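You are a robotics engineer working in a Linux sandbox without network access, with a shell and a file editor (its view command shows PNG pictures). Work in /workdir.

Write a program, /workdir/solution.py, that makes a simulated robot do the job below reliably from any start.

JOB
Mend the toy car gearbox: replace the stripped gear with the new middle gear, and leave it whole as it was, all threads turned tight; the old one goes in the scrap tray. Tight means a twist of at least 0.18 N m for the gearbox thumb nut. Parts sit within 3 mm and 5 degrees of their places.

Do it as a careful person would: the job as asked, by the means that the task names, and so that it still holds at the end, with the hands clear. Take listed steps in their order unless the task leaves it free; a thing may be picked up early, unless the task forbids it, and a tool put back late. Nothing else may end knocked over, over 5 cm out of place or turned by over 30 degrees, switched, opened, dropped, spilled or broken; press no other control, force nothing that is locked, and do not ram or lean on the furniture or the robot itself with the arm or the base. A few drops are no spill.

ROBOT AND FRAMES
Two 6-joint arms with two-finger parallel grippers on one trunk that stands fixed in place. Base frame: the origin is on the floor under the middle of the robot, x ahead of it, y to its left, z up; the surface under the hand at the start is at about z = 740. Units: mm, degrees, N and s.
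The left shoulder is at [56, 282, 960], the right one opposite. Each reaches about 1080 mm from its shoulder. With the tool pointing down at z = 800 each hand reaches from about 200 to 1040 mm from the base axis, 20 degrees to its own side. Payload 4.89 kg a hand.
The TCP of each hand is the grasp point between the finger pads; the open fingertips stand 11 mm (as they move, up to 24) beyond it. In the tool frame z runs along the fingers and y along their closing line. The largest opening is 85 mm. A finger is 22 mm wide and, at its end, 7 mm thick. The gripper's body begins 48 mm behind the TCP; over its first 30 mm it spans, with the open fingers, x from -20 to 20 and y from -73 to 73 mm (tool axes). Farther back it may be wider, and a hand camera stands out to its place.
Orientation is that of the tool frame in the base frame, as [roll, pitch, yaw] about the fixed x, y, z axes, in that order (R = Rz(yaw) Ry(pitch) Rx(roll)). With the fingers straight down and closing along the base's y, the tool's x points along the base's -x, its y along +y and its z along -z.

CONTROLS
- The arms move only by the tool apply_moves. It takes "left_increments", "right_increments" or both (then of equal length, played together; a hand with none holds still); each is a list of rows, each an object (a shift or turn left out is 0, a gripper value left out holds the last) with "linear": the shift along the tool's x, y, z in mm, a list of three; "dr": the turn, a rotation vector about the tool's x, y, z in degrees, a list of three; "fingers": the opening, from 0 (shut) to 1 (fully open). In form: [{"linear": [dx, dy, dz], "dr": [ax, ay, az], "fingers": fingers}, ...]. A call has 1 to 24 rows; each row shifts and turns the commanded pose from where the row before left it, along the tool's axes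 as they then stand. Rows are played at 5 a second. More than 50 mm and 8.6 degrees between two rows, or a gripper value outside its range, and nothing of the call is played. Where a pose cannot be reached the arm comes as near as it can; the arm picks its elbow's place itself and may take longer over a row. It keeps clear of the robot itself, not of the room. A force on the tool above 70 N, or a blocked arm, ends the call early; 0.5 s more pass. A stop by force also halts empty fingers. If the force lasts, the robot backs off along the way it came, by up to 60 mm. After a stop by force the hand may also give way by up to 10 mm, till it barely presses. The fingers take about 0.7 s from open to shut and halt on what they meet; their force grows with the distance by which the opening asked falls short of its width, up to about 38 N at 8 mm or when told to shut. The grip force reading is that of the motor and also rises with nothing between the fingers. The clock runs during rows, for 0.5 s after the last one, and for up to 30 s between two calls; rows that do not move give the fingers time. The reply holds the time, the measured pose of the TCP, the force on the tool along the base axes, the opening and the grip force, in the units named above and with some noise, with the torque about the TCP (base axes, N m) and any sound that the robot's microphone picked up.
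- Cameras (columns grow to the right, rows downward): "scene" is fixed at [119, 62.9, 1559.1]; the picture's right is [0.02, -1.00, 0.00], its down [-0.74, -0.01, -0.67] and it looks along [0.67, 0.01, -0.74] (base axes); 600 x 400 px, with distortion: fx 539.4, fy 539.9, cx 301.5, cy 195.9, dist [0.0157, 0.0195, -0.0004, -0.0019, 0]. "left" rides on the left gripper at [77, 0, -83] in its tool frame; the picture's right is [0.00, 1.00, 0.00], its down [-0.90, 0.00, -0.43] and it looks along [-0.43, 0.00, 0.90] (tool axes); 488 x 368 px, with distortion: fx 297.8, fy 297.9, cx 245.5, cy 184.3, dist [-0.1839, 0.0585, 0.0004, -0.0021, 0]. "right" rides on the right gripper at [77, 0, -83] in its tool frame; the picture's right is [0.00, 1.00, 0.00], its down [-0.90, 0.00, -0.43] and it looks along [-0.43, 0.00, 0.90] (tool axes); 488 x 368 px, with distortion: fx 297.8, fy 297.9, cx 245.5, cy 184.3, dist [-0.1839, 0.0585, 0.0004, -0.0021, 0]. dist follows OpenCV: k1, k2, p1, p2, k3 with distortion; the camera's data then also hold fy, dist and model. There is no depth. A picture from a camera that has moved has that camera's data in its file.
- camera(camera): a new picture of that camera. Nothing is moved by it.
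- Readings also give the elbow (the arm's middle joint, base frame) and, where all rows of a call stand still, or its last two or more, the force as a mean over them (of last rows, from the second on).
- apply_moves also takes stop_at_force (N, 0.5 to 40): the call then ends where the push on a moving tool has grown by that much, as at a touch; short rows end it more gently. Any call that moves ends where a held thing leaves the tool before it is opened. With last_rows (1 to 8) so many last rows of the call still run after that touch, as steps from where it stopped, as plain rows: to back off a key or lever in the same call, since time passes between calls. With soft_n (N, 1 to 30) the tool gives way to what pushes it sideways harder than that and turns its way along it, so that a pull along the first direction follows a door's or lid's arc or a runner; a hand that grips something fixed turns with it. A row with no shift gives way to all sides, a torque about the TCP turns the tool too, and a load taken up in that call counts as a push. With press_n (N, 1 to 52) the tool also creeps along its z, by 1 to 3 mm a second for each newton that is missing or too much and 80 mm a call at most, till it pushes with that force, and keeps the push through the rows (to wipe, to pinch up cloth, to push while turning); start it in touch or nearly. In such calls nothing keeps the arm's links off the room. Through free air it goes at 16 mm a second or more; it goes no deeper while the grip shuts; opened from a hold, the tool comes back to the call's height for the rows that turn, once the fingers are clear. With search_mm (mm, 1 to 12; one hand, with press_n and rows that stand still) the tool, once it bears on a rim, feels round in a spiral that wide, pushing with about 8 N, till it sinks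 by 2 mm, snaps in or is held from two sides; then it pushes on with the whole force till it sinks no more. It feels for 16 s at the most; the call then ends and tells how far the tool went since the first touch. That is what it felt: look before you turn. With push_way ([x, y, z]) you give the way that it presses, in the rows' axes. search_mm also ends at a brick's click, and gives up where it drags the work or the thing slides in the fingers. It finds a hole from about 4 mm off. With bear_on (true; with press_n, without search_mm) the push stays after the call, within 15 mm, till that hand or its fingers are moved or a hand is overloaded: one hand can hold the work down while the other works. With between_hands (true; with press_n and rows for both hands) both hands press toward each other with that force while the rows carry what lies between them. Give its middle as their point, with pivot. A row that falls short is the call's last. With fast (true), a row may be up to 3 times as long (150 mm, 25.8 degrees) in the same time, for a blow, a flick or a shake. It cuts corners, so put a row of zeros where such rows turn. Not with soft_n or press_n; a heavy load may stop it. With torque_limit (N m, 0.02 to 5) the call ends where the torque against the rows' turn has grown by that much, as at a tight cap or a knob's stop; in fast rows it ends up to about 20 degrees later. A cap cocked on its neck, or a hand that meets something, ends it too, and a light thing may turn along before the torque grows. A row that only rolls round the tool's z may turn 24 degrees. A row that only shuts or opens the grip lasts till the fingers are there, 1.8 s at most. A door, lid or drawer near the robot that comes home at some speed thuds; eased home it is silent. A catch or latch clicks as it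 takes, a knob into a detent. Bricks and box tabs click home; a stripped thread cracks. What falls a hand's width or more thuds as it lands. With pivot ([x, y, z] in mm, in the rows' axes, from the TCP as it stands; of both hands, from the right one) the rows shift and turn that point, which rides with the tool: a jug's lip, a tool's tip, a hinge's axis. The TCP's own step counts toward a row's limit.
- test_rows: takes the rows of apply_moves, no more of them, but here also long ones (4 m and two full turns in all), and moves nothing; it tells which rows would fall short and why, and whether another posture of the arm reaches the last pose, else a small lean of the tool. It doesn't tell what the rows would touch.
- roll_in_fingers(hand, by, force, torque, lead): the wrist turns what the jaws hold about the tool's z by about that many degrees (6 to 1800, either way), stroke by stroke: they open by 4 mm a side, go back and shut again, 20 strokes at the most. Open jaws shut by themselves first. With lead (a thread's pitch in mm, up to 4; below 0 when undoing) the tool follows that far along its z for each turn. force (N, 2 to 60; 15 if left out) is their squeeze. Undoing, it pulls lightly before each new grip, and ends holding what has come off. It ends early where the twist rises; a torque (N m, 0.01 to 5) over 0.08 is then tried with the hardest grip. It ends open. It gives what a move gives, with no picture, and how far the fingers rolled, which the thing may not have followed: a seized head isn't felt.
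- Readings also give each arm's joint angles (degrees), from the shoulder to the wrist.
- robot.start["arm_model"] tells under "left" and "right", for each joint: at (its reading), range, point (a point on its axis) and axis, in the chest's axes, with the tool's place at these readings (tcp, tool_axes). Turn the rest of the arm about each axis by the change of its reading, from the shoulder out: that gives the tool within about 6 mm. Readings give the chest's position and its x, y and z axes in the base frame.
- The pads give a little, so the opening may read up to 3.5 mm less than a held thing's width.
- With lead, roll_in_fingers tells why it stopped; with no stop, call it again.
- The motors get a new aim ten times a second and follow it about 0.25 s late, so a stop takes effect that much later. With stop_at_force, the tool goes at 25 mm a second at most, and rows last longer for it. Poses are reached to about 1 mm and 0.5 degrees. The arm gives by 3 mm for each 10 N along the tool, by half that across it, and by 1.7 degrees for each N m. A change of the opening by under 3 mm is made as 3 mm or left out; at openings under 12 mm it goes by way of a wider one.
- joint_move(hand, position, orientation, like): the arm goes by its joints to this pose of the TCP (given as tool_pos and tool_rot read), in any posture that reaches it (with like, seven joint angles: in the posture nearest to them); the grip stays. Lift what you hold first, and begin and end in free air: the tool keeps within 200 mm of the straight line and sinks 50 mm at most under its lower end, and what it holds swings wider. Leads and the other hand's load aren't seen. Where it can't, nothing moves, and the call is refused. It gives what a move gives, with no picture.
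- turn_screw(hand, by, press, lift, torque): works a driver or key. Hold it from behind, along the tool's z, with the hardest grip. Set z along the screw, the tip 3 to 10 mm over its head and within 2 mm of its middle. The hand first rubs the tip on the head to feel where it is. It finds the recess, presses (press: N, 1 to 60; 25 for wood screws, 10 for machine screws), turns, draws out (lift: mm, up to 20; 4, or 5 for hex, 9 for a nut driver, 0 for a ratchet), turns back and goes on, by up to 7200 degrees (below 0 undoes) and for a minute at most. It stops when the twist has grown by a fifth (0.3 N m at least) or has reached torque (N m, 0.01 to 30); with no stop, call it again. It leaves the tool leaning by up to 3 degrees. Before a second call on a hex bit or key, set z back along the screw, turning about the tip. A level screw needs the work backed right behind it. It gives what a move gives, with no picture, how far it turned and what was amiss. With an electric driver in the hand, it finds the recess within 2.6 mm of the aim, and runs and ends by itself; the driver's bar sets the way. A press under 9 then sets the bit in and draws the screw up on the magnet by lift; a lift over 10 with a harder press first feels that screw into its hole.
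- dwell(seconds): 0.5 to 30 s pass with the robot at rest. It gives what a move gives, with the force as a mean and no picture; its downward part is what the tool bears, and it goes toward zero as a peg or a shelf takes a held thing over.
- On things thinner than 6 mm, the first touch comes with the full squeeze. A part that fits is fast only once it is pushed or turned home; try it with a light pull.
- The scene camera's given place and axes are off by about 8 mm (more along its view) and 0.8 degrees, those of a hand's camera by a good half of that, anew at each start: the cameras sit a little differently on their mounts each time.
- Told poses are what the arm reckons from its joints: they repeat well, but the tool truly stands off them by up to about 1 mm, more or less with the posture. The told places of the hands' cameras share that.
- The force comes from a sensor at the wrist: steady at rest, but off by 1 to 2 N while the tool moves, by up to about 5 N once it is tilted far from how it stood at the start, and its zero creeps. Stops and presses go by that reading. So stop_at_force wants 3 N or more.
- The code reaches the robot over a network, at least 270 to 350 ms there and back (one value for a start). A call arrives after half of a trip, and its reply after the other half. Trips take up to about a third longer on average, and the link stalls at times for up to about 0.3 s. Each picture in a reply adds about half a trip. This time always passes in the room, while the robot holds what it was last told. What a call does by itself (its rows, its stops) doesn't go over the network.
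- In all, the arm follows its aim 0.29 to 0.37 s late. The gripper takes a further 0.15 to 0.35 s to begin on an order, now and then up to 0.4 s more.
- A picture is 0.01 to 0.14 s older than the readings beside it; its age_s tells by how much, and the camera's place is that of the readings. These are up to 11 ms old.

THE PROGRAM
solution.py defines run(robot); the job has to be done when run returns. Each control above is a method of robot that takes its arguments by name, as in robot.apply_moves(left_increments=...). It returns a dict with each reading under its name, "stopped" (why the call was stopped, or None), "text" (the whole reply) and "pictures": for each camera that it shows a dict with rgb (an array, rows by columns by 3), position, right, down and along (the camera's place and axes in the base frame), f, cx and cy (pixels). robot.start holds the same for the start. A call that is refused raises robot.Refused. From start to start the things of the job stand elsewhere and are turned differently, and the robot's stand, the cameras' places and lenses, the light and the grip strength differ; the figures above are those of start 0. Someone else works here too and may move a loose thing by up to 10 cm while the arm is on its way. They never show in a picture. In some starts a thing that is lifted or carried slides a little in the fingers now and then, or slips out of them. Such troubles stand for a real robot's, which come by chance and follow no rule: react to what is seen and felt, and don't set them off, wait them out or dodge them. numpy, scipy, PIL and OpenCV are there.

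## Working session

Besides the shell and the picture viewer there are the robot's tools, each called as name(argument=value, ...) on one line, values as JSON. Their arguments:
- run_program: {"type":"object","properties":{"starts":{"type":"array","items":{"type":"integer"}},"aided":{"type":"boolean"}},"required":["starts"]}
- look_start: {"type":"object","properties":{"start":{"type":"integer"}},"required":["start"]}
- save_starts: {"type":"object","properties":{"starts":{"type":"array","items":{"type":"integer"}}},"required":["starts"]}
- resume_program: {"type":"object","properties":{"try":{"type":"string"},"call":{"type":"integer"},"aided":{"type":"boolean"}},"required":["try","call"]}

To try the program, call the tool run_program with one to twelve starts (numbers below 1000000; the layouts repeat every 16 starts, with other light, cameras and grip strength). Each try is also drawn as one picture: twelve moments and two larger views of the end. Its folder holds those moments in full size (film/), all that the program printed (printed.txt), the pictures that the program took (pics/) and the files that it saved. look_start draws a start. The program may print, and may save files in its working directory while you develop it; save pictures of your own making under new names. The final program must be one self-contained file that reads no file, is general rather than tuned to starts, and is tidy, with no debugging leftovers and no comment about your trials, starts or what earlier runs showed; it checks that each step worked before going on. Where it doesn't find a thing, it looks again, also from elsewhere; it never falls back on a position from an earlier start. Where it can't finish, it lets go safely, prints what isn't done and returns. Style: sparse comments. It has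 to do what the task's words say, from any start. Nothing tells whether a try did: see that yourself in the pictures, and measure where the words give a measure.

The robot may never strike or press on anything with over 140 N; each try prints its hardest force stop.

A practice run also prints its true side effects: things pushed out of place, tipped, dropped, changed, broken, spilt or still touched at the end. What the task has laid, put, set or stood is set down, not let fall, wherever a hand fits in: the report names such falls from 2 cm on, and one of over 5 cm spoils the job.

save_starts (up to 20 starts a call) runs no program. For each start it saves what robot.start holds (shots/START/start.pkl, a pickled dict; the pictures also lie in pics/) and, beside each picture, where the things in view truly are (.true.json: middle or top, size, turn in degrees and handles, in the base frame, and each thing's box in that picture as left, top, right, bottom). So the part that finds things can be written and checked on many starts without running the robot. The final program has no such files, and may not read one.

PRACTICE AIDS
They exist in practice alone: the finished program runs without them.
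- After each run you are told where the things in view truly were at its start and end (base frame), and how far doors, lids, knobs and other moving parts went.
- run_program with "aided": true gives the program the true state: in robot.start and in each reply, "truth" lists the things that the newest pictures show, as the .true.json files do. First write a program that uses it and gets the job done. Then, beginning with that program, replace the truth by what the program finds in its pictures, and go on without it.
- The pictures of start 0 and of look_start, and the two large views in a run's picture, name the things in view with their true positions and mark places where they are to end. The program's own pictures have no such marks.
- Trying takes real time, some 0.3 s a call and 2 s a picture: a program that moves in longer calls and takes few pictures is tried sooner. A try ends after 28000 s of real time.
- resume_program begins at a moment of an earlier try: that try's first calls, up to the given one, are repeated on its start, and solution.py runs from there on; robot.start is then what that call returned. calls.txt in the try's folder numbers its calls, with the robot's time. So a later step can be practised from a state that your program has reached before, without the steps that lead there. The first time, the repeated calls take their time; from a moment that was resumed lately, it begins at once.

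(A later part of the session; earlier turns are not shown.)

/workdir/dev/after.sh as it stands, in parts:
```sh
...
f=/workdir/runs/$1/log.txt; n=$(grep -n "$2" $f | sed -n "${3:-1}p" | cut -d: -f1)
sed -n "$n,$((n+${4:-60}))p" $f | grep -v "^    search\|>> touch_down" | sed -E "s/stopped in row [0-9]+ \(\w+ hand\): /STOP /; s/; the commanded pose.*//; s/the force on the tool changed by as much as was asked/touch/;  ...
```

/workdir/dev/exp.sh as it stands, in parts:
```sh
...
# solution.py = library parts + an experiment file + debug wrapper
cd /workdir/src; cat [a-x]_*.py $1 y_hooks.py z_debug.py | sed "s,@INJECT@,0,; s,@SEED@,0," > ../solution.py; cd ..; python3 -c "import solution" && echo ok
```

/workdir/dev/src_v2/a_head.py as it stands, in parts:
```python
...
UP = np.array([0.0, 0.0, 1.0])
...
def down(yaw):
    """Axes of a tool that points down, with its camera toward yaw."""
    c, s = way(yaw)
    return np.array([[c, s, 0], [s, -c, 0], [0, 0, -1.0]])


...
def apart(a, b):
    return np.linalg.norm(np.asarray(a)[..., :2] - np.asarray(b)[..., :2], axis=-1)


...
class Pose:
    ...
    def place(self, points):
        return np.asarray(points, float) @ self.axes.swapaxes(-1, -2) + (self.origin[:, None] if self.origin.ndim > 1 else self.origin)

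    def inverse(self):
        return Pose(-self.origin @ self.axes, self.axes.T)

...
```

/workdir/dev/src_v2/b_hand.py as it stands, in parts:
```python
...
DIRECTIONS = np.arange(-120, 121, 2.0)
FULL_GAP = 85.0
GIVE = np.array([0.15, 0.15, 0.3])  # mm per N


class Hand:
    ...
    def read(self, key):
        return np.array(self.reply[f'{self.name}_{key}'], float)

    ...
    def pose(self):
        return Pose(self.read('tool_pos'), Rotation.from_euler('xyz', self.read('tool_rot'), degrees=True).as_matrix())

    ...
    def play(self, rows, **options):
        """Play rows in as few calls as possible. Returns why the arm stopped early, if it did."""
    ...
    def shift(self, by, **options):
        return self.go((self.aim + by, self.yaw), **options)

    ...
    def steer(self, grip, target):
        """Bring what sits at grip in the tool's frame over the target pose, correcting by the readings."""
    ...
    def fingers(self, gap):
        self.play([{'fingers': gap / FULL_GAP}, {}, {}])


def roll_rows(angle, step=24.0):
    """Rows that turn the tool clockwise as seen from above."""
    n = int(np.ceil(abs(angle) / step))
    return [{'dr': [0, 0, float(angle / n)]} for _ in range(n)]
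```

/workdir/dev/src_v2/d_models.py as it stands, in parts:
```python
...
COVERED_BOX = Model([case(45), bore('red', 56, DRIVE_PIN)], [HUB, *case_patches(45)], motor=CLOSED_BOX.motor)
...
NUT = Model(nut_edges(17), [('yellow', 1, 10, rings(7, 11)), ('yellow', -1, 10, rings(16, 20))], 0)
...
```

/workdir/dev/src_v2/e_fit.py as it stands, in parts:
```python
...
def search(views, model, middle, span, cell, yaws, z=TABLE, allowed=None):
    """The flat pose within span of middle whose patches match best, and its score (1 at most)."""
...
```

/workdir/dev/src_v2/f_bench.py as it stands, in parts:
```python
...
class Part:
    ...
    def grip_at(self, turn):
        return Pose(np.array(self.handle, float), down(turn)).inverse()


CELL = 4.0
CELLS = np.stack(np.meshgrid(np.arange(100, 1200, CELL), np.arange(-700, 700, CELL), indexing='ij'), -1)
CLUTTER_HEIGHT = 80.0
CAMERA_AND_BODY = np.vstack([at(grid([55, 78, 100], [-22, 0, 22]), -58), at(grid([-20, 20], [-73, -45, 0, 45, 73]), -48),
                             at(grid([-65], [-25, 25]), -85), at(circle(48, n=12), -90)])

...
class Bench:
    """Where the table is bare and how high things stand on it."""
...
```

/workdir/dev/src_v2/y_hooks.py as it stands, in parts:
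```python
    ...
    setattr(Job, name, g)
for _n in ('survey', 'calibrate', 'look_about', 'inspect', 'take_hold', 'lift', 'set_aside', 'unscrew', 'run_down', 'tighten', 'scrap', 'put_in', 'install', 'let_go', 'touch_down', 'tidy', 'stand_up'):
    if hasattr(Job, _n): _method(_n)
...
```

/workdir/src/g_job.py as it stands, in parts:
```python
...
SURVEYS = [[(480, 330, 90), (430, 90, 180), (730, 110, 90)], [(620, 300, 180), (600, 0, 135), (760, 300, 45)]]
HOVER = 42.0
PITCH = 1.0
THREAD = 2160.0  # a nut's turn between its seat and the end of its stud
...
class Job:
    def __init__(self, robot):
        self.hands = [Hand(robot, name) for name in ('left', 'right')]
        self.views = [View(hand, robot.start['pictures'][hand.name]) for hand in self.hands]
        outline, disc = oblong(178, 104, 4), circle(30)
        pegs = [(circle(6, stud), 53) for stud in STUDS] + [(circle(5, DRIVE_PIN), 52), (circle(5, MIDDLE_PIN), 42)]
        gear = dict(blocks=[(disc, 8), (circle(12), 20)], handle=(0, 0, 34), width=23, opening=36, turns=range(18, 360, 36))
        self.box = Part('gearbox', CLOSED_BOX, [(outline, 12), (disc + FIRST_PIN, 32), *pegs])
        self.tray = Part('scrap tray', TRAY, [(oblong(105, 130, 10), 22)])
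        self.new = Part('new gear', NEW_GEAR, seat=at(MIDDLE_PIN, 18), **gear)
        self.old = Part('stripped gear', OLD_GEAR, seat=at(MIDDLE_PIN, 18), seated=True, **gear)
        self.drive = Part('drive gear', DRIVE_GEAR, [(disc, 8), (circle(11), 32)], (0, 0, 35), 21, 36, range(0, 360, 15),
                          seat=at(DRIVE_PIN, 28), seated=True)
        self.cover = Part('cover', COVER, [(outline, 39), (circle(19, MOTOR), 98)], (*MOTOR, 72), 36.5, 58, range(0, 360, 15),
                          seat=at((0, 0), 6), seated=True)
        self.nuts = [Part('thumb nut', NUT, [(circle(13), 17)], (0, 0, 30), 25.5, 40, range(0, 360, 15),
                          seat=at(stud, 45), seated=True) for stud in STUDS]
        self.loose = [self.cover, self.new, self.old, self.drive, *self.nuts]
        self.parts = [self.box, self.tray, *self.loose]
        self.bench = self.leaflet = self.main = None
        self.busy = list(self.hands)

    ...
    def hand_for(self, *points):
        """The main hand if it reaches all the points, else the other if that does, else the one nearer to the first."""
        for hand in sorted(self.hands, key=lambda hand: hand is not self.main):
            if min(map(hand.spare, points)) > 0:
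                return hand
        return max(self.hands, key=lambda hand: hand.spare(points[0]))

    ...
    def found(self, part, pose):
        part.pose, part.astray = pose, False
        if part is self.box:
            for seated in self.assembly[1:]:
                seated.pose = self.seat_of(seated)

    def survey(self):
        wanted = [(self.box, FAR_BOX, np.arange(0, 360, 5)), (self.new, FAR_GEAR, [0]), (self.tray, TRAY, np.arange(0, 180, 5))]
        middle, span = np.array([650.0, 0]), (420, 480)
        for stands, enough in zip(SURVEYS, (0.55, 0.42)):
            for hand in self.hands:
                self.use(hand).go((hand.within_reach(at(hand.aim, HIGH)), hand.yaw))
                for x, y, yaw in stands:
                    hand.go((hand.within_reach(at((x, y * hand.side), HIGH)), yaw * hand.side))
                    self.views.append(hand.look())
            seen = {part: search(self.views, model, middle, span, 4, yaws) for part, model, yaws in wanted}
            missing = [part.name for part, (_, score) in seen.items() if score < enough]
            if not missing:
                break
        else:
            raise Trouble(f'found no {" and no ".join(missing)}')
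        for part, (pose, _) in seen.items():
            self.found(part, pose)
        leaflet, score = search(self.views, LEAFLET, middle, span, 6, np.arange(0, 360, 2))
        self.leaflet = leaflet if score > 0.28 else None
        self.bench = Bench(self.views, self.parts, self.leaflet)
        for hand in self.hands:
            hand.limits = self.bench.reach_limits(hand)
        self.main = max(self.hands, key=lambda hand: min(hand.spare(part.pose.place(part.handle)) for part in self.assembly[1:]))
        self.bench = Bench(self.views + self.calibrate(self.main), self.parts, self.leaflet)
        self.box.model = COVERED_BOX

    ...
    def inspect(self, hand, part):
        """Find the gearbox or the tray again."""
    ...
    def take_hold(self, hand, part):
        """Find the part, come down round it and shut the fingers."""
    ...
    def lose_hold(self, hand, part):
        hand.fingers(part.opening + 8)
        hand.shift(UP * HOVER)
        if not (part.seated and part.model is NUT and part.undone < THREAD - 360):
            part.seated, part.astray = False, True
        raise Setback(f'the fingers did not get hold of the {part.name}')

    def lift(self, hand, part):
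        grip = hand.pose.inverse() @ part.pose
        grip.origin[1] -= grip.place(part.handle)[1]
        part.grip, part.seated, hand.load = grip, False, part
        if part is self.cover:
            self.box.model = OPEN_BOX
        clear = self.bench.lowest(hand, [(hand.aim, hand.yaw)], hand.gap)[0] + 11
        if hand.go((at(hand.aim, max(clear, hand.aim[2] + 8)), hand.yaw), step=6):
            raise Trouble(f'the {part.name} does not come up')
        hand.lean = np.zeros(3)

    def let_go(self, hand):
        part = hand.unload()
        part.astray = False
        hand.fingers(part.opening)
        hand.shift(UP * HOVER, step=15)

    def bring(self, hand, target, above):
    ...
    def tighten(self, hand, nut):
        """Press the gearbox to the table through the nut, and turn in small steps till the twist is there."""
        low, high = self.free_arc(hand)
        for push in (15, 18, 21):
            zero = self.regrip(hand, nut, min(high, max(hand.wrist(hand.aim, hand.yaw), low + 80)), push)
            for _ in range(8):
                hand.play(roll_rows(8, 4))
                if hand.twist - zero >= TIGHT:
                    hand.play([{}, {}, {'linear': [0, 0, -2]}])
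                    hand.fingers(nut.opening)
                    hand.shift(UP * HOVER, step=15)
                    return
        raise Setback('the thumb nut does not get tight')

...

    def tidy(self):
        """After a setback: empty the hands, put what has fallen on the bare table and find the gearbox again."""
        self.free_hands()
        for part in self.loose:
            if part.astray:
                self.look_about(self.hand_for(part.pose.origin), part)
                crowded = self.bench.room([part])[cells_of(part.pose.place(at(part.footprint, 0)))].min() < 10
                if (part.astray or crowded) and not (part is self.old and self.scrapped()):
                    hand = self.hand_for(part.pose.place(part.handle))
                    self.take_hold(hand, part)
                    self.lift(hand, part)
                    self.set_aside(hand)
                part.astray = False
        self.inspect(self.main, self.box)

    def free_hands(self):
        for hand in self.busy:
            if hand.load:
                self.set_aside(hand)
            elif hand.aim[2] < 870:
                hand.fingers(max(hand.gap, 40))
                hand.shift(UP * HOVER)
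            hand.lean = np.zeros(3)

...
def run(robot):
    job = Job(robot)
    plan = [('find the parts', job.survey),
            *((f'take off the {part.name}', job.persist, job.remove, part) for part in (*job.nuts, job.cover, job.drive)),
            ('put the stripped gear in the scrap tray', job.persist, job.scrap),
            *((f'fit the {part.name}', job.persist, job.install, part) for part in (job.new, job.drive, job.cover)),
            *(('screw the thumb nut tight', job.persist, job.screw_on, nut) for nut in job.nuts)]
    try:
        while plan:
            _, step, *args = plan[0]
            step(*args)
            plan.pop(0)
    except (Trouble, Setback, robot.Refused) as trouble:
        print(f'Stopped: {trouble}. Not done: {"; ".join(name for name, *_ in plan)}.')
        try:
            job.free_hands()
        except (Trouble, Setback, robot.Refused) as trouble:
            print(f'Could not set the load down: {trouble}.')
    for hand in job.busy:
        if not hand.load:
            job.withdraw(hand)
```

View /workdir/runs/025_start111/film.png

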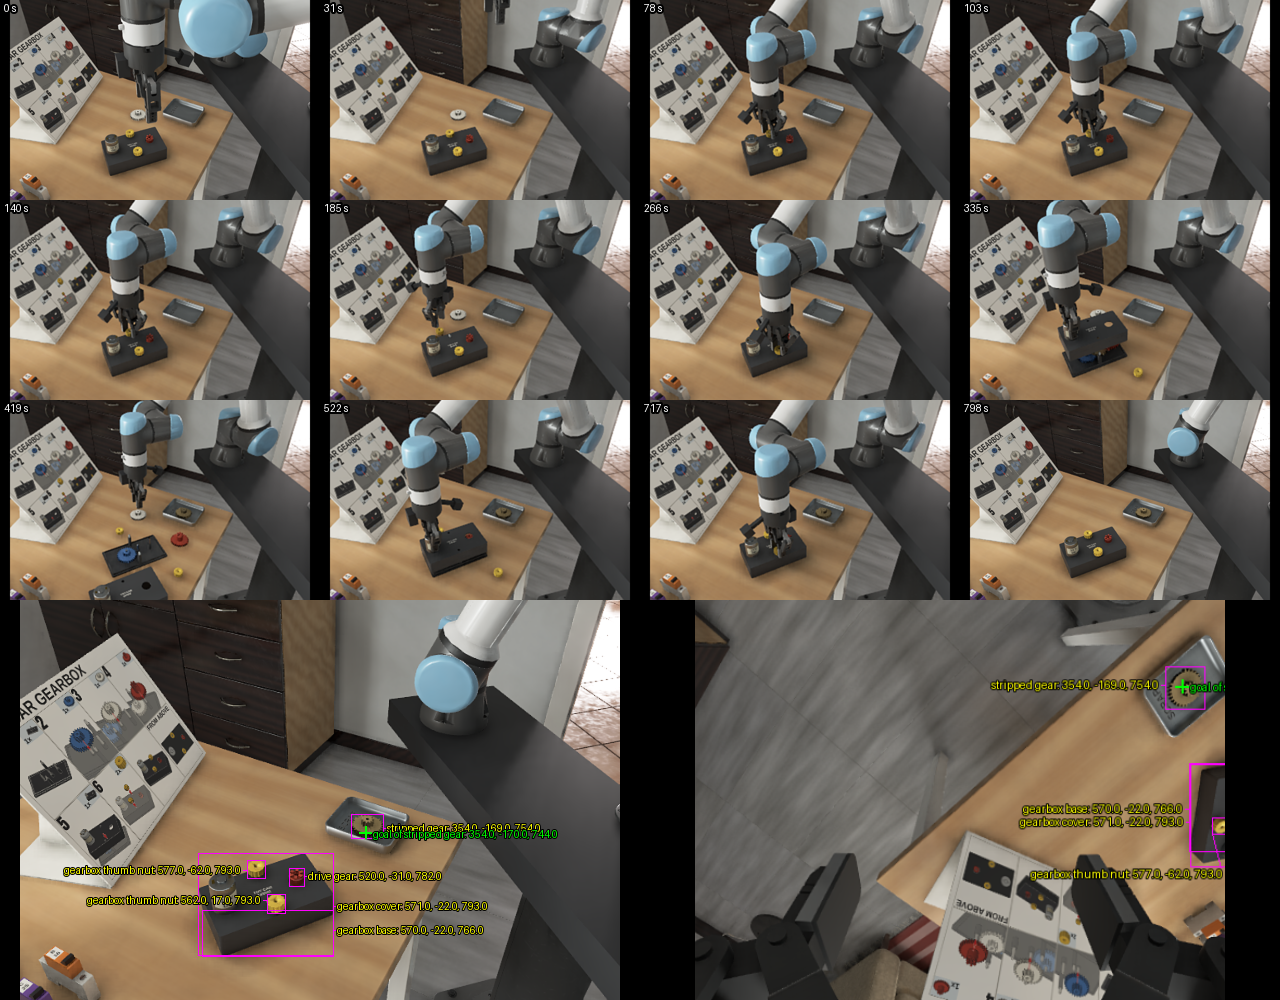

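```bash
cd /workdir && f() { sed -n "$2p" runs/$1/log.txt | sed -E "s/, 'scrap[^']*'//; s/ T [-0-9. ]+ gap/ gap/" | cut -c1-200; echo; }; f 025_start107 '148,170'; f 025_start107 '298,318'; f 025_start104 '248,266'
```

```text
>> let_go right
112 R 333.5 3 P 487.3 -178.4 812.9 R -179.9 -0.3 133.3 F -0.42 0.4 0.25 gap 58.0 0.2  
113 R 335.3 4 P 487.3 -178.4 854.5 R 179.9 0.2 133.3 F -0.2 0.5 0.1 gap 58.0 0.0  
>> take_hold right drive gear
114 R 339.3 15 P 612.4 -255.3 844.3 R -180.0 -0.2 43.2 F -0.5 0.7 0.3 gap 36.0 0.1  
115 camera right ['base 650 -221 766 y-136 t0', 'middl 732 -73 750 y56 t0', 'drive 613 -256 782 y-136 t0', 'cover 443 -132 786 y134 t0', 'nut 588 -148 748 y-14 t0', 'nut 772 -149 748 y73 t0', 'strip 6
    search OPEN_BOX -> (651.6 -218.6 740.0 y-139.7 t0.0) score 0.55
    fit OPEN_BOX (651.6 -218.6 740.0 y-139.7 t0.0) -> (652.2 -219.2 740.0 y-136.7 t0.0) share 0.28
    fit OPEN_BOX (649.6 -220.6 740.0 y-136.7 t0.0) -> (649.4 -221.8 740.0 y-136.7 t0.0) share 0.26
>> look_about right gearbox
116 R 343.0 7 P 648.8 -220.4 899.8 R 179.8 -0.1 66.0 F -0.2 0.4 0.5 gap 85.3 0.0  
117 camera right ['base 650 -221 766 y-136 t0', 'middl 732 -73 750 y56 t0', 'drive 613 -256 782 y-136 t0', 'cover 443 -132 786 y134 t0', 'nut 588 -148 748 y-14 t0', 'nut 772 -149 748 y73 t0', 'strip 6
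118 R 348.3 19 P 648.9 -220.3 899.5 R 179.7 0.0 -173.8 F 0.0 0.6 0.5 gap 85.3 0.1  
119 camera right ['base 650 -221 766 y-136 t0', 'middl 732 -73 750 y56 t0', 'drive 613 -256 782 y-136 t0', 'cover 443 -132 786 y134 t0', 'nut 588 -148 748 y-14 t0', 'nut 772 -149 748 y73 t0', 'strip 6
120 R 353.6 19 P 649.3 -220.4 899.9 R 179.9 -0.2 -53.7 F 0.1 0.4 0.4 gap 85.3 0.1  
121 camera right ['base 650 -221 766 y-136 t0', 'middl 732 -73 750 y56 t0', 'drive 613 -256 782 y-136 t0', 'cover 443 -132 786 y134 t0', 'nut 588 -148 748 y-14 t0', 'nut 772 -149 748 y73 t0', 'strip 6
    search OPEN_BOX -> (649.6 -220.6 740.0 y-136.7 t0.0) score 0.85
    fit OPEN_BOX (649.6 -220.6 740.0 y-136.7 t0.0) -> (649.7 -221.1 740.0 y-136.6 t0.0) share 0.93
    fit OPEN_BOX (649.6 -220.6 740.0 y-136.7 t0.0) -> (649.7 -221.1 740.0 y-136.6 t0.0) share 0.93
122 R 358.9 14 P 612.0 -256.4 844.2 R -179.9 0.1 -136.6 F -0.1 0.3 0.6 gap 36.5 0.0  
123 camera right ['base 650 -221 766 y-136 t0', 'middl 732 -73 750 y56 t0', 'drive 613 -256 782 y-136 t0', 'cover 443 -132 786 y134 t0', 'nut 588 -148 748 y-14 t0', 'nut 772 -149 748 y73 t0', 'strip 6
    search OPEN_BOX -> (653.7 -221.1 740.0 y-136.6 t0.0) score 0.56
    fit OPEN_BOX (653.7 -221.1 740.0 y-136.6 t0.0) -> (650.7 -221.0 740.0 y-136.6 t0.0) share 0.99

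>> take_hold right cover
184 R 495.7 17 P 486.8 -177.0 873.2 R -179.7 0.3 133.2 F -0.1 0.8 0.2 gap 58.3 0.0  
185 camera right ['base 650 -221 766 y-136 t0', 'middl 641 -230 768 y5 t0', 'drive 613 -256 782 y-149 t0', 'cover 377 -109 786 y133 t0', 'nut 588 -148 748 y-14 t0', 'nut 772 -149 748 y73 t0', 'strip 5
    search COVER -> (431.5 -141.8 740.0 y121.3 t0.0) score 0.25
    fit COVER (431.5 -141.8 740.0 y121.3 t0.0) -> (430.3 -145.4 740.0 y119.4 t0.0) share 0.00
    fit COVER (443.5 -131.8 740.0 y133.3 t0.0) -> (446.4 -135.8 740.0 y132.8 t0.0) share 0.03
>> look_about right cover
186 R 499.2 10 P 443.7 -131.0 899.6 R -180.0 0.2 80.6 F -0.4 0.8 0.5 gap 85.3 0.1  
187 camera right ['base 650 -221 766 y-136 t0', 'middl 641 -230 768 y5 t0', 'drive 613 -256 782 y-149 t0', 'cover 377 -109 786 y133 t0', 'nut 588 -148 748 y-14 t0', 'nut 772 -149 748 y73 t0', 'strip 5
188 R 504.5 19 P 443.7 -131.0 899.6 R -179.9 0.0 -159.2 F -0.6 0.7 0.4 gap 85.3 0.1  
189 camera right ['base 650 -221 766 y-136 t0', 'middl 641 -230 768 y5 t0', 'drive 613 -256 782 y-149 t0', 'cover 377 -109 786 y133 t0', 'nut 588 -148 748 y-14 t0', 'nut 772 -149 748 y73 t0', 'strip 5
190 R 509.7 18 P 443.8 -131.0 899.5 R -180.0 0.0 -39.5 F -0.1 0.4 0.7 gap 85.3 0.1  
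191 camera right ['base 650 -221 766 y-136 t0', 'middl 641 -230 768 y5 t0', 'drive 613 -256 782 y-149 t0', 'cover 377 -109 786 y133 t0', 'nut 588 -148 748 y-14 t0', 'nut 772 -149 748 y73 t0', 'strip 5
    search COVER -> (379.5 -109.8 740.0 y133.3 t0.0) score 0.78
    fit COVER (379.5 -109.8 740.0 y133.3 t0.0) -> (376.6 -108.4 740.0 y133.0 t0.0) share 0.84
    fit COVER (443.5 -131.8 740.0 y133.3 t0.0) -> (442.1 -132.2 740.0 y127.8 t0.0) share 0.01
192 R 516.7 24 P 422.0 -151.8 872.8 R 180.0 0.1 154.6 F -0.6 1.2 0.6 gap 58.3 0.0  
193 R 518.5 4 P 419.4 -154.2 872.7 R 180.0 0.1 133.0 F 0.4 1.4 0.3 gap 58.3 0.1  
194 camera right ['base 650 -221 766 y-136 t0', 'middl 641 -230 768 y5 t0', 'drive 613 -256 782 y-149 t0', 'cover 377 -109 786 y133 t0', 'nut 588 -148 748 y-14 t0', 'nut 772 -149 748 y73 t0', 'strip 5
    search COVER -> (376.6 -106.4 740.0 y133.0 t0.0) score 0.52
    fit COVER (376.6 -106.4 740.0 y133.0 t0.0) -> (376.5 -108.2 740.0 y132.9 t0.0) share 0.81

>> take_hold right drive gear
160 R 439.2 7 P 579.1 -316.7 817.2 R 179.9 -0.3 -115.6 F -1.0 -0.2 0.4 gap 36.5 0.2  
161 camera right ['base 555 -160 766 y-100 t0', 'middl 553 -173 768 y157 t0', 'drive 627 -364 754 y-99 t0', 'cover 556 68 786 y-100 t0', 'nut 444 -171 748 y21 t0', 'nut 660 -172 748 y19 t0']
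    search DRIVE_GEAR -> (567.9 -328.1 740.0 y-100.4 t0.0) score 0.00
    fit DRIVE_GEAR (570.9 -326.6 740.0 y-105.2 t0.0) -> (570.9 -326.6 740.0 y-105.2 t0.0) share 0.00
    fit DRIVE_GEAR (582.2 -316.1 740.0 y-98.8 t0.0) -> (582.2 -316.1 740.0 y-98.8 t0.0) share 0.00
>> look_about right drive gear
162 R 442.6 9 P 579.6 -316.3 900.7 R -179.8 0.1 -63.4 F -0.4 0.2 -0.2 gap 85.1 0.0  
163 camera right ['base 555 -160 766 y-100 t0', 'middl 553 -173 768 y157 t0', 'drive 627 -364 754 y-99 t0', 'cover 556 68 786 y-100 t0', 'nut 444 -171 748 y21 t0', 'nut 660 -172 748 y19 t0', 'strip 38
164 R 447.8 18 P 579.5 -316.1 900.7 R 179.9 0.1 176.7 F -0.5 0.1 0.4 gap 85.1 0.0  
165 camera right ['base 555 -160 766 y-100 t0', 'middl 553 -173 768 y157 t0', 'drive 627 -364 754 y-99 t0', 'cover 556 68 786 y-100 t0', 'nut 444 -171 748 y21 t0', 'nut 660 -172 748 y19 t0']
166 R 453.1 19 P 579.6 -316.0 900.6 R -179.8 0.2 56.3 F -0.3 0.3 0.1 gap 85.1 0.1  
167 camera right ['base 555 -160 766 y-100 t0', 'middl 553 -173 768 y157 t0', 'drive 627 -364 754 y-99 t0', 'cover 556 68 786 y-100 t0', 'nut 444 -171 748 y21 t0', 'nut 660 -172 748 y19 t0']
    search DRIVE_GEAR -> (627.9 -364.1 740.0 y-100.4 t0.0) score 0.86
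    fit DRIVE_GEAR (627.2 -363.3 740.0 y-98.8 t0.0) -> (627.2 -363.6 740.0 y-98.9 t0.0) share 0.89
    fit DRIVE_GEAR (582.9 -314.6 740.0 y-97.2 t0.0) -> (582.9 -314.6 740.0 y-97.2 t0.0) share 0.00
168 R 457.0 6 P 626.5 -364.4 817.3 R -180.0 0.2 66.1 F -1.0 -0.1 0.4 gap 36.0 0.0  
169 camera right ['base 555 -160 766 y-100 t0', 'middl 553 -173 768 y157 t0', 'drive 627 -364 754 y-99 t0', 'cover 556 68 786 y-100 t0', 'nut 444 -171 748 y21 t0', 'nut 660 -172 748 y19 t0']
    search DRIVE_GEAR -> (627.2 -363.6 740.0 y-98.9 t0.0) score 0.73
```

```bash
cd /workdir && python3 - <<'E'
def sub(f,a,b):
    s=open('src/'+f).read(); assert s.count(a)==1,(f,a,s.count(a)); open('src/'+f,'w').write(s.replace(a,b))
sub('g_job.py',"self.bench = self.leaflet = self.main = None","self.bench = self.main = self.home = None")
sub('g_job.py',"""        self.leaflet = leaflet if score > 0.28 else None
        self.bench = Bench(self.views, self.parts, self.leaflet)""","""        leaflet = leaflet if score > 0.28 else None
        self.bench = Bench(self.views, self.parts, leaflet)""")
sub('g_job.py',"""self.parts, self.leaflet)
        self.box.model = COVERED_BOX
""","""self.parts, leaflet)
        self.box.model, self.home = COVERED_BOX, self.box.pose
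""")
sub('g_job.py',"""        if not (part.seated and part.model is NUT and part.undone < THREAD - 360):
""","""        screwed = [nut for nut in self.nuts if nut.seated and nut.undone < THREAD - 360]
        if not (part in screwed or part is self.cover and screwed):
""")
sub('g_job.py',"""    def lift(self, hand, part):
        grip = hand.pose.inverse() @ part.pose
        grip.origin[1] -= grip.place(part.handle)[1]
        part.grip, part.seated, hand.load = grip, False, part
""","""    def lift(self, hand, part):
        part.grip, part.seated, hand.load = part.held_by(hand), False, part
""")
sub('f_bench.py',"""down(turn)).inverse()
""","""down(turn)).inverse()

    def held_by(self, hand):
        \"\"\"Its pose in the tool's frame, once the shutting fingers have centred it.\"\"\"
        grip = hand.pose.inverse() @ self.pose
        grip.origin[1] -= grip.place(self.handle)[1]
        return grip
""")
sub('g_job.py',"""    def tidy(self):
""","""    def put_back(self):
        \"\"\"Turning the nuts makes the gearbox creep; slide it back by its motor.\"\"\"
        for _ in range(2):
            crept = apart(self.box.pose.place(self.box.corners), self.home.place(self.box.corners)).max()
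            if not 2.5 < crept < 45:
                return
            hand = self.hand_for(self.cover.pose.place(self.cover.handle))
            self.take_hold(hand, self.cover)
            hand.steer(self.cover.held_by(hand), self.home)
            hand.release(self.cover.opening)
            self.found(self.box, self.home)
            self.inspect(hand, self.box)

    def tidy(self):
""")
sub('b_hand.py',"""        self.play([{'fingers': gap / FULL_GAP}, {}, {}])
""","""        self.play([{'fingers': gap / FULL_GAP}, {}, {}])

    def release(self, gap):
        self.fingers(gap)
        self.shift(UP * HOVER, step=15)
""")
sub('b_hand.py',"FULL_GAP = 85.0\n","FULL_GAP = 85.0\nHOVER = 42.0\n")
sub('g_job.py',"HOVER = 42.0\n","")
sub('g_job.py',"""        hand.fingers(part.opening + 8)
        hand.shift(UP * HOVER)
""","""        hand.release(part.opening + 8)
""")
sub('g_job.py',"""        hand.fingers(part.opening)
        hand.shift(UP * HOVER, step=15)
""","""        hand.release(part.opening)
""")
sub('g_job.py',"""                    hand.fingers(nut.opening)
                    hand.shift(UP * HOVER, step=15)
                    return
""","""                    hand.release(nut.opening)
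                    return
""")
sub('g_job.py',"""                hand.fingers(max(hand.gap, 40))
                hand.shift(UP * HOVER)
""","""                hand.release(max(hand.gap, 40))
""")
sub('g_job.py',"""for nut in job.nuts)]
""","""for nut in job.nuts),
            ('slide the gearbox back to where it stood', job.persist, job.put_back)]
""")
sub('y_hooks.py',"'tidy', 'stand_up'","'tidy', 'put_back', 'stand_up'")
E
dev/build.sh 0 0
python3 - <<'E'
import re,glob
# when do others move things?
for r,key in (('025_start107','cover'),('025_start104','drive'),('024_start10','cover')):
    last=None;tag=''
    for l in open('/workdir/runs/%s/log.txt'%r):
        if l.startswith('>> '): tag=l.strip()
        m=re.search(key+r" (-?\d+) (-?\d+) (\d+)",l) if ' camera ' in l else None
        if m:
            p=tuple(map(int,m.groups()))
            if last and abs(p[0]-last[0][0])+abs(p[1]-last[0][1])>30: print(r,last,'->',p,l.split()[0],tag)
            last=p,l.split()[0],tag
E
```

```text
1434 solution.py
025_start107 ((650, -221, 793), '103', '>> take_hold right cover') -> (443, -132, 786) 115 >> take_hold right drive gear
025_start107 ((443, -132, 786), '183', '>> inspect right gearbox') -> (377, -109, 786) 185 >> take_hold right cover
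025_start107 ((377, -109, 786), '194', '>> look_about right cover') -> (650, -221, 857) 205 >> lift right cover
025_start104 ((546, -210, 782), '117', '>> take_hold right drive gear') -> (580, -316, 754) 128 >> take_hold right stripped gear
025_start104 ((580, -316, 754), '159', '>> inspect right gearbox') -> (627, -364, 754) 161 >> take_hold right drive gear
025_start104 ((627, -364, 754), '169', '>> look_about right drive gear') -> (546, -210, 817) 179 >> lift right drive gear
024_start10 ((732, -7, 793), '106', '>> take_hold right cover') -> (712, 55, 802) 115 >> look_about right cover
024_start10 ((712, 55, 802), '119', '>> look_about right cover') -> (610, 143, 786) 135 >> inspect right gearbox
024_start10 ((610, 143, 786), '266', '>> inspect right gearbox') -> (678, 168, 786) 268 >> take_hold right cover
024_start10 ((678, 168, 786), '276', '>> look_about right cover') -> (841, 122, 786) 300 >> inspect right gearbox
024_start10 ((841, 122, 786), '324', '>> take_hold right cover') -> (714, -271, 1054) 335 >> lift right cover
024_start10 ((714, -271, 1054), '335', '>> lift right cover') -> (703, 4, 786) 342 >> inspect right gearbox
024_start10 ((703, 4, 786), '344', '>> take_hold right cover') -> (712, -271, 1061) 355 >> lift right cover
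```

run_program(starts=[112,113,114,115,116,117,118,119,120,121,122,123], aided=true)

```text
start 112: the program ran to its end; ended at 821 s after 303 calls; force stops 0; side effects: none; picture: runs/026_start112/film.png
truly, at the start (base frame, mm): gearbox base middle [814.0, 3.0, 766.0], turned -131.0 degrees; middle gear middle [865.0, 166.0, 750.0], turned -5.0 degrees; drive gear middle [781.0, -36.0, 782.0], turned -131.0 degrees; gearbox cover middle [814.0, 3.0, 793.0], turned -131.0 degrees; gearbox thumb nut middle [784.0, 28.0, 793.0], turned -131.0 degrees; gearbox thumb nut middle [844.0, -25.0, 793.0], turned -131.0 degrees; scrap tray inside top [621.0, 128.0, 744.0], turned -15.0 degrees; gearbox leaflet middle [899.0, -187.0, 873.0], turned -130.0 degrees; scrap tray middle [621.0, 128.0, 751.0], turned -15.0 degrees
truly, at the end (base frame, mm): gearbox base middle [814.0, 2.0, 766.0], turned -132.0 degrees; drive gear middle [780.0, -35.0, 782.0], turned -131.0 degrees; gearbox cover middle [814.0, 3.0, 793.0], turned -131.0 degrees; gearbox thumb nut middle [783.0, 28.0, 793.0], turned -12.0 degrees; gearbox thumb nut middle [843.0, -25.0, 793.0], turned 179.0 degrees; stripped gear middle [621.0, 129.0, 754.0], turned -123.0 degrees; scrap tray inside top [621.0, 128.0, 744.0], turned -15.0 degrees

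start 113: the program ran to its end; ended at 810 s after 307 calls; force stops 0; side effects: none; picture: runs/026_start113/film.png
truly, at the start (base frame, mm): gearbox base middle [631.0, -186.0, 766.0], turned -113.0 degrees; middle gear middle [707.0, 95.0, 750.0], turned 117.0 degrees; drive gear middle [612.0, -233.0, 782.0], turned -113.0 degrees; gearbox cover middle [631.0, -186.0, 793.0], turned -113.0 degrees; gearbox thumb nut middle [594.0, -172.0, 793.0], turned -113.0 degrees; gearbox thumb nut middle [668.0, -202.0, 793.0], turned -113.0 degrees; scrap tray inside top [389.0, -134.0, 744.0], turned -135.0 degrees; gearbox leaflet middle [861.0, -337.0, 873.0], turned -123.0 degrees; scrap tray middle [389.0, -134.0, 751.0], turned -135.0 degrees; circuit breaker middle [880.0, 74.0, 777.0], turned -135.0 degrees; circuit breaker middle [911.0, 115.0, 777.0], turned -135.0 degrees
truly, at the end (base frame, mm): gearbox base middle [631.0, -186.0, 766.0], turned -113.0 degrees; middle gear middle [626.0, -198.0, 768.0], turned 106.0 degrees; drive gear middle [611.0, -233.0, 782.0], turned -100.0 degrees; gearbox cover middle [631.0, -186.0, 793.0], turned -112.0 degrees; gearbox thumb nut middle [594.0, -172.0, 793.0], turned -3.0 degrees; gearbox thumb nut middle [667.0, -203.0, 793.0], turned 9.0 degrees; stripped gear middle [389.0, -134.0, 754.0], turned -93.0 degrees; scrap tray inside top [389.0, -134.0, 744.0], turned -135.0 degrees

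start 114: the program ran to its end; ended at 809 s after 311 calls; force stops 0; side effects: none; picture: runs/026_start114/film.png
truly, at the start (base frame, mm): gearbox base middle [671.0, 39.0, 766.0], turned -177.0 degrees; middle gear middle [748.0, -174.0, 750.0], turned 84.0 degrees; drive gear middle [620.0, 36.0, 782.0], turned -177.0 degrees; gearbox cover middle [671.0, 39.0, 793.0], turned -177.0 degrees; gearbox thumb nut middle [668.0, 79.0, 793.0], turned -177.0 degrees; gearbox thumb nut middle [673.0, -1.0, 793.0], turned -177.0 degrees; scrap tray inside top [424.0, -99.0, 744.0], turned -135.0 degrees; gearbox leaflet middle [876.0, -320.0, 873.0], turned -145.0 degrees; scrap tray middle [424.0, -99.0, 751.0], turned -135.0 degrees; circuit breaker middle [916.0, 110.0, 777.0], turned -135.0 degrees; circuit breaker middle [946.0, 150.0, 777.0], turned -135.0 degrees
truly, at the end (base frame, mm): gearbox base middle [672.0, 40.0, 766.0], turned -177.0 degrees; drive gear middle [621.0, 37.0, 782.0], turned -177.0 degrees; gearbox cover middle [671.0, 40.0, 793.0], turned -177.0 degrees; gearbox thumb nut middle [669.0, 80.0, 793.0], turned -65.0 degrees; gearbox thumb nut middle [673.0, 0.0, 793.0], turned -67.0 degrees; stripped gear middle [424.0, -99.0, 754.0], turned 162.0 degrees; scrap tray inside top [424.0, -99.0, 744.0], turned -135.0 degrees

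start 115: the program ran to its end; ended at 873 s after 316 calls; force stops 0; side effects: none; picture: runs/026_start115/film.png
truly, at the start (base frame, mm): gearbox base middle [736.0, 18.0, 766.0], turned 44.0 degrees; middle gear middle [807.0, -141.0, 750.0], turned -28.0 degrees; drive gear middle [773.0, 54.0, 782.0], turned 44.0 degrees; gearbox cover middle [736.0, 18.0, 793.0], turned 44.0 degrees; gearbox thumb nut middle [765.0, -10.0, 793.0], turned 44.0 degrees; gearbox thumb nut middle [709.0, 48.0, 793.0], turned 44.0 degrees; scrap tray inside top [930.0, 120.0, 744.0], turned 90.0 degrees; gearbox leaflet middle [461.0, -48.0, 873.0], turned 97.0 degrees; earth leakage switch middle [610.0, -420.0, 777.0], turned 90.0 degrees; circuit breaker middle [730.0, -375.0, 777.0], turned 90.0 degrees; blank module middle [612.0, -490.0, 773.0], turned 90.0 degrees; circuit breaker middle [737.0, -425.0, 777.0], turned 90.0 degrees; circuit breaker middle [732.0, -475.0, 777.0], turned 90.0 degrees; main switch middle [615.0, -560.0, 777.0], turned 90.0 degrees; circuit breaker middle [735.0, -525.0, 777.0], turned 90.0 degrees
truly, at the end (base frame, mm): gearbox base middle [736.0, 19.0, 766.0], turned 44.0 degrees; drive gear middle [773.0, 54.0, 782.0], turned -33.0 degrees; gearbox cover middle [736.0, 19.0, 793.0], turned 44.0 degrees; gearbox thumb nut middle [765.0, -9.0, 793.0], turned 179.0 degrees; gearbox thumb nut middle [710.0, 49.0, 793.0], turned 150.0 degrees; stripped gear middle [929.0, 120.0, 754.0], turned -162.0 degrees; scrap tray inside top [930.0, 120.0, 744.0], turned 90.0 degrees; fuse box leaflet middle [411.0, -795.0, 873.0], turned 90.0 degrees; blank module middle [612.0, -490.0, 773.0], turned 90.0 degrees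; main switch middle [615.0, -560.0, 777.0], turned 90.0 degrees; earth leakage switch middle [610.0, -420.0, 777.0], turned 90.0 degrees

start 116: the program ran to its end; ended at 805 s after 310 calls; force stops 0; side effects: none; picture: runs/026_start116/film.png
truly, at the start (base frame, mm): gearbox base middle [623.0, -90.0, 766.0], turned 170.0 degrees; middle gear middle [783.0, 35.0, 750.0], turned 103.0 degrees; drive gear middle [573.0, -81.0, 782.0], turned 170.0 degrees; gearbox cover middle [623.0, -90.0, 793.0], turned 170.0 degrees; gearbox thumb nut middle [629.0, -50.0, 793.0], turned 170.0 degrees; gearbox thumb nut middle [615.0, -129.0, 793.0], turned 170.0 degrees; scrap tray inside top [389.0, -64.0, 744.0], turned -135.0 degrees; gearbox leaflet middle [819.0, -237.0, 873.0], turned -134.0 degrees; scrap tray middle [389.0, -64.0, 751.0], turned -135.0 degrees
truly, at the end (base frame, mm): gearbox base middle [623.0, -89.0, 766.0], turned 170.0 degrees; middle gear middle [610.0, -87.0, 768.0], turned 55.0 degrees; drive gear middle [572.0, -80.0, 782.0], turned 159.0 degrees; gearbox cover middle [622.0, -90.0, 793.0], turned 170.0 degrees; gearbox thumb nut middle [629.0, -50.0, 793.0], turned -98.0 degrees; gearbox thumb nut middle [615.0, -128.0, 793.0], turned -77.0 degrees; stripped gear middle [389.0, -63.0, 754.0], turned -168.0 degrees; scrap tray inside top [389.0, -64.0, 744.0], turned -135.0 degrees

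start 117: the program ran to its end; ended at 873 s after 328 calls; force stops 0; side effects: none; picture: runs/026_start117/film.png
truly, at the start (base frame, mm): gearbox base middle [829.0, -23.0, 766.0], turned -85.0 degrees; middle gear middle [870.0, 186.0, 750.0], turned 147.0 degrees; drive gear middle [833.0, -74.0, 782.0], turned -85.0 degrees; gearbox cover middle [829.0, -23.0, 793.0], turned -85.0 degrees; gearbox thumb nut middle [789.0, -27.0, 793.0], turned -85.0 degrees; gearbox thumb nut middle [869.0, -21.0, 793.0], turned -85.0 degrees; scrap tray inside top [620.0, -170.0, 744.0], turned -90.0 degrees; scrap tray middle [620.0, -170.0, 751.0], turned -90.0 degrees
truly, at the end (base frame, mm): gearbox base middle [828.0, -23.0, 766.0], turned -86.0 degrees; first gear middle [826.0, 2.0, 758.0], turned -85.0 degrees; middle gear middle [829.0, -36.0, 768.0], turned 93.0 degrees; drive gear middle [832.0, -74.0, 782.0], turned -48.0 degrees; gearbox cover middle [828.0, -23.0, 793.0], turned -85.0 degrees; gearbox thumb nut middle [788.0, -27.0, 793.0], turned 21.0 degrees; gearbox thumb nut middle [868.0, -21.0, 793.0], turned 27.0 degrees; stripped gear middle [620.0, -170.0, 754.0], turned -93.0 degrees; scrap tray inside top [620.0, -170.0, 744.0], turned -90.0 degrees

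start 118: the program ran to its end; ended at 791 s after 314 calls; force stops 0; side effects: none; picture: runs/026_start118/film.png
truly, at the start (base frame, mm): gearbox base middle [696.0, -126.0, 766.0], turned -104.0 degrees; middle gear middle [690.0, 135.0, 750.0], turned 168.0 degrees; drive gear middle [683.0, -176.0, 782.0], turned -104.0 degrees; gearbox cover middle [696.0, -126.0, 793.0], turned -104.0 degrees; gearbox thumb nut middle [656.0, -118.0, 793.0], turned -104.0 degrees; gearbox thumb nut middle [734.0, -137.0, 793.0], turned -104.0 degrees; scrap tray inside top [495.0, -28.0, 744.0], turned -135.0 degrees; scrap tray middle [495.0, -28.0, 751.0], turned -135.0 degrees; gearbox leaflet middle [930.0, -219.0, 873.0], turned -139.0 degrees
truly, at the end (base frame, mm): gearbox base middle [696.0, -126.0, 766.0], turned -104.0 degrees; middle gear middle [693.0, -139.0, 768.0], turned -142.0 degrees; drive gear middle [684.0, -176.0, 782.0], turned -118.0 degrees; gearbox cover middle [696.0, -126.0, 793.0], turned -104.0 degrees; gearbox thumb nut middle [657.0, -118.0, 793.0], turned 2.0 degrees; gearbox thumb nut middle [735.0, -137.0, 793.0], turned 100.0 degrees; stripped gear middle [495.0, -28.0, 754.0], turned -87.0 degrees; scrap tray inside top [495.0, -28.0, 744.0], turned -135.0 degrees

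start 119: the program ran to its end; ended at 800 s after 296 calls; force stops 0; side effects: none; picture: runs/026_start119/film.png
truly, at the start (base frame, mm): gearbox base middle [678.0, -59.0, 766.0], turned -163.0 degrees; middle gear middle [599.0, 88.0, 750.0], turned 171.0 degrees; drive gear middle [629.0, -74.0, 782.0], turned -163.0 degrees; gearbox cover middle [678.0, -59.0, 793.0], turned -163.0 degrees; gearbox thumb nut middle [665.0, -21.0, 793.0], turned -163.0 degrees; gearbox thumb nut middle [689.0, -97.0, 793.0], turned -163.0 degrees; scrap tray inside top [460.0, 7.0, 744.0], turned -135.0 degrees; scrap tray middle [460.0, 7.0, 751.0], turned -135.0 degrees
truly, at the end (base frame, mm): gearbox base middle [678.0, -58.0, 766.0], turned -163.0 degrees; middle gear middle [665.0, -62.0, 768.0], turned 159.0 degrees; drive gear middle [629.0, -73.0, 782.0], turned -162.0 degrees; gearbox cover middle [677.0, -58.0, 793.0], turned -163.0 degrees; gearbox thumb nut middle [665.0, -20.0, 793.0], turned -63.0 degrees; gearbox thumb nut middle [688.0, -97.0, 793.0], turned -52.0 degrees; stripped gear middle [460.0, 7.0, 754.0], turned -147.0 degrees; scrap tray inside top [460.0, 7.0, 744.0], turned -135.0 degrees

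start 120: the program ran to its end; ended at 819 s after 311 calls; force stops 0; side effects: none; picture: runs/026_start120/film.png
truly, at the start (base frame, mm): gearbox base middle [555.0, -162.0, 766.0], turned -103.0 degrees; middle gear middle [685.0, 18.0, 750.0], turned 151.0 degrees; drive gear middle [544.0, -212.0, 782.0], turned -103.0 degrees; gearbox cover middle [555.0, -162.0, 793.0], turned -103.0 degrees; gearbox thumb nut middle [516.0, -155.0, 793.0], turned -103.0 degrees; gearbox thumb nut middle [594.0, -172.0, 793.0], turned -103.0 degrees; scrap tray inside top [389.0, -63.0, 744.0], turned -135.0 degrees; gearbox leaflet middle [866.0, -203.0, 873.0], turned -129.0 degrees; scrap tray middle [389.0, -63.0, 751.0], turned -135.0 degrees
truly, at the end (base frame, mm): gearbox base middle [555.0, -162.0, 766.0], turned -103.0 degrees; middle gear middle [552.0, -174.0, 768.0], turned 154.0 degrees; drive gear middle [543.0, -211.0, 782.0], turned -93.0 degrees; gearbox cover middle [554.0, -162.0, 793.0], turned -103.0 degrees; gearbox thumb nut middle [515.0, -153.0, 793.0], turned 7.0 degrees; gearbox thumb nut middle [593.0, -172.0, 793.0], turned -6.0 degrees; stripped gear middle [389.0, -64.0, 754.0], turned -78.0 degrees; scrap tray inside top [389.0, -63.0, 744.0], turned -135.0 degrees

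start 121: the program ran to its end; ended at 838 s after 311 calls; force stops 0; side effects: none; picture: runs/026_start121/film.png
truly, at the start (base frame, mm): gearbox base middle [657.0, 51.0, 766.0], turned 149.0 degrees; middle gear middle [771.0, 178.0, 750.0], turned -65.0 degrees; drive gear middle [614.0, 78.0, 782.0], turned 149.0 degrees; gearbox cover middle [657.0, 51.0, 793.0], turned 149.0 degrees; gearbox thumb nut middle [677.0, 86.0, 793.0], turned 149.0 degrees; gearbox thumb nut middle [636.0, 18.0, 793.0], turned 149.0 degrees; scrap tray inside top [424.0, -28.0, 744.0], turned -135.0 degrees; scrap tray middle [424.0, -28.0, 751.0], turned -135.0 degrees
truly, at the end (base frame, mm): gearbox base middle [656.0, 52.0, 766.0], turned 149.0 degrees; drive gear middle [613.0, 78.0, 782.0], turned 150.0 degrees; gearbox cover middle [657.0, 52.0, 793.0], turned 149.0 degrees; gearbox thumb nut middle [676.0, 86.0, 793.0], turned -82.0 degrees; gearbox thumb nut middle [635.0, 18.0, 793.0], turned -85.0 degrees; stripped gear middle [425.0, -28.0, 754.0], turned 138.0 degrees; scrap tray inside top [424.0, -28.0, 744.0], turned -135.0 degrees

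start 122: the program ran to its end; ended at 876 s after 329 calls; force stops 0; side effects: none; picture: runs/026_start122/film.png
truly, at the start (base frame, mm): gearbox base middle [731.0, -7.0, 766.0], turned 150.0 degrees; middle gear middle [811.0, 130.0, 750.0], turned 176.0 degrees; drive gear middle [686.0, 18.0, 782.0], turned 150.0 degrees; gearbox cover middle [731.0, -7.0, 793.0], turned 150.0 degrees; gearbox thumb nut middle [750.0, 28.0, 793.0], turned 150.0 degrees; gearbox thumb nut middle [710.0, -41.0, 793.0], turned 150.0 degrees; scrap tray inside top [495.0, -28.0, 744.0], turned -135.0 degrees; scrap tray middle [495.0, -28.0, 751.0], turned -135.0 degrees
truly, at the end (base frame, mm): gearbox base middle [729.0, -7.0, 766.0], turned 150.0 degrees; first gear middle [751.0, -20.0, 758.0], turned 150.0 degrees; middle gear middle [718.0, -1.0, 768.0], turned 10.0 degrees; drive gear middle [685.0, 18.0, 782.0], turned -121.0 degrees; gearbox cover middle [730.0, -7.0, 793.0], turned 150.0 degrees; gearbox thumb nut middle [748.0, 28.0, 793.0], turned -98.0 degrees; gearbox thumb nut middle [708.0, -42.0, 793.0], turned -110.0 degrees; stripped gear middle [495.0, -28.0, 754.0], turned 162.0 degrees; scrap tray inside top [495.0, -28.0, 744.0], turned -135.0 degrees

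start 123: the program ran to its end; ended at 563 s after 211 calls; force stops 0; side effects: drive cover is still touched; picture: runs/026_start123/film.png
truly, at the start (base frame, mm): gearbox base middle [650.0, -221.0, 766.0], turned -140.0 degrees; middle gear middle [732.0, -73.0, 750.0], turned 56.0 degrees; drive gear middle [611.0, -253.0, 782.0], turned -140.0 degrees; gearbox cover middle [650.0, -221.0, 793.0], turned -140.0 degrees; gearbox thumb nut middle [624.0, -191.0, 793.0], turned -140.0 degrees; gearbox thumb nut middle [675.0, -252.0, 793.0], turned -140.0 degrees; scrap tray inside top [583.0, -39.0, 744.0], turned -65.0 degrees; scrap tray middle [583.0, -39.0, 751.0], turned -65.0 degrees; gearbox leaflet middle [858.0, -341.0, 873.0], turned -140.0 degrees
truly, at the end (base frame, mm): gearbox base middle [760.0, -209.0, 766.0], turned -142.0 degrees; first gear middle [779.0, -194.0, 758.0], turned -142.0 degrees; middle gear middle [750.0, -218.0, 768.0], turned 1.0 degrees; drive gear middle [720.0, -241.0, 782.0], turned -169.0 degrees; gearbox cover middle [649.0, -220.0, 828.0], turned -140.0 degrees; gearbox thumb nut middle [594.0, -139.0, 748.0], turned -4.0 degrees; gearbox thumb nut middle [844.0, -153.0, 748.0], turned -16.0 degrees; stripped gear middle [583.0, -39.0, 754.0], turned -117.0 degrees; scrap tray inside top [583.0, -39.0, 744.0], turned -65.0 degrees; scrap tray middle [583.0, -39.0, 751.0], turned -65.0 degrees; gearbox leaflet middle [858.0, -341.0, 873.0], turned -140.0 degrees; circuit breaker middle [916.0, 110.0, 777.0], turned -135.0 degrees; earth leakage switch middle [1032.0, 57.0, 777.0], turned -135.0 degrees; circuit breaker middle [946.0, 150.0, 777.0], turned -135.0 degrees
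the cover has tilted in the fingers; trying again
Stopped: no room on the table for the cover. Not done: fit the cover; screw the thumb nut tight; screw the thumb nut tight; slide the gearbox back to where it stood.
Could not set the load down: no room on the table for the cover.
```

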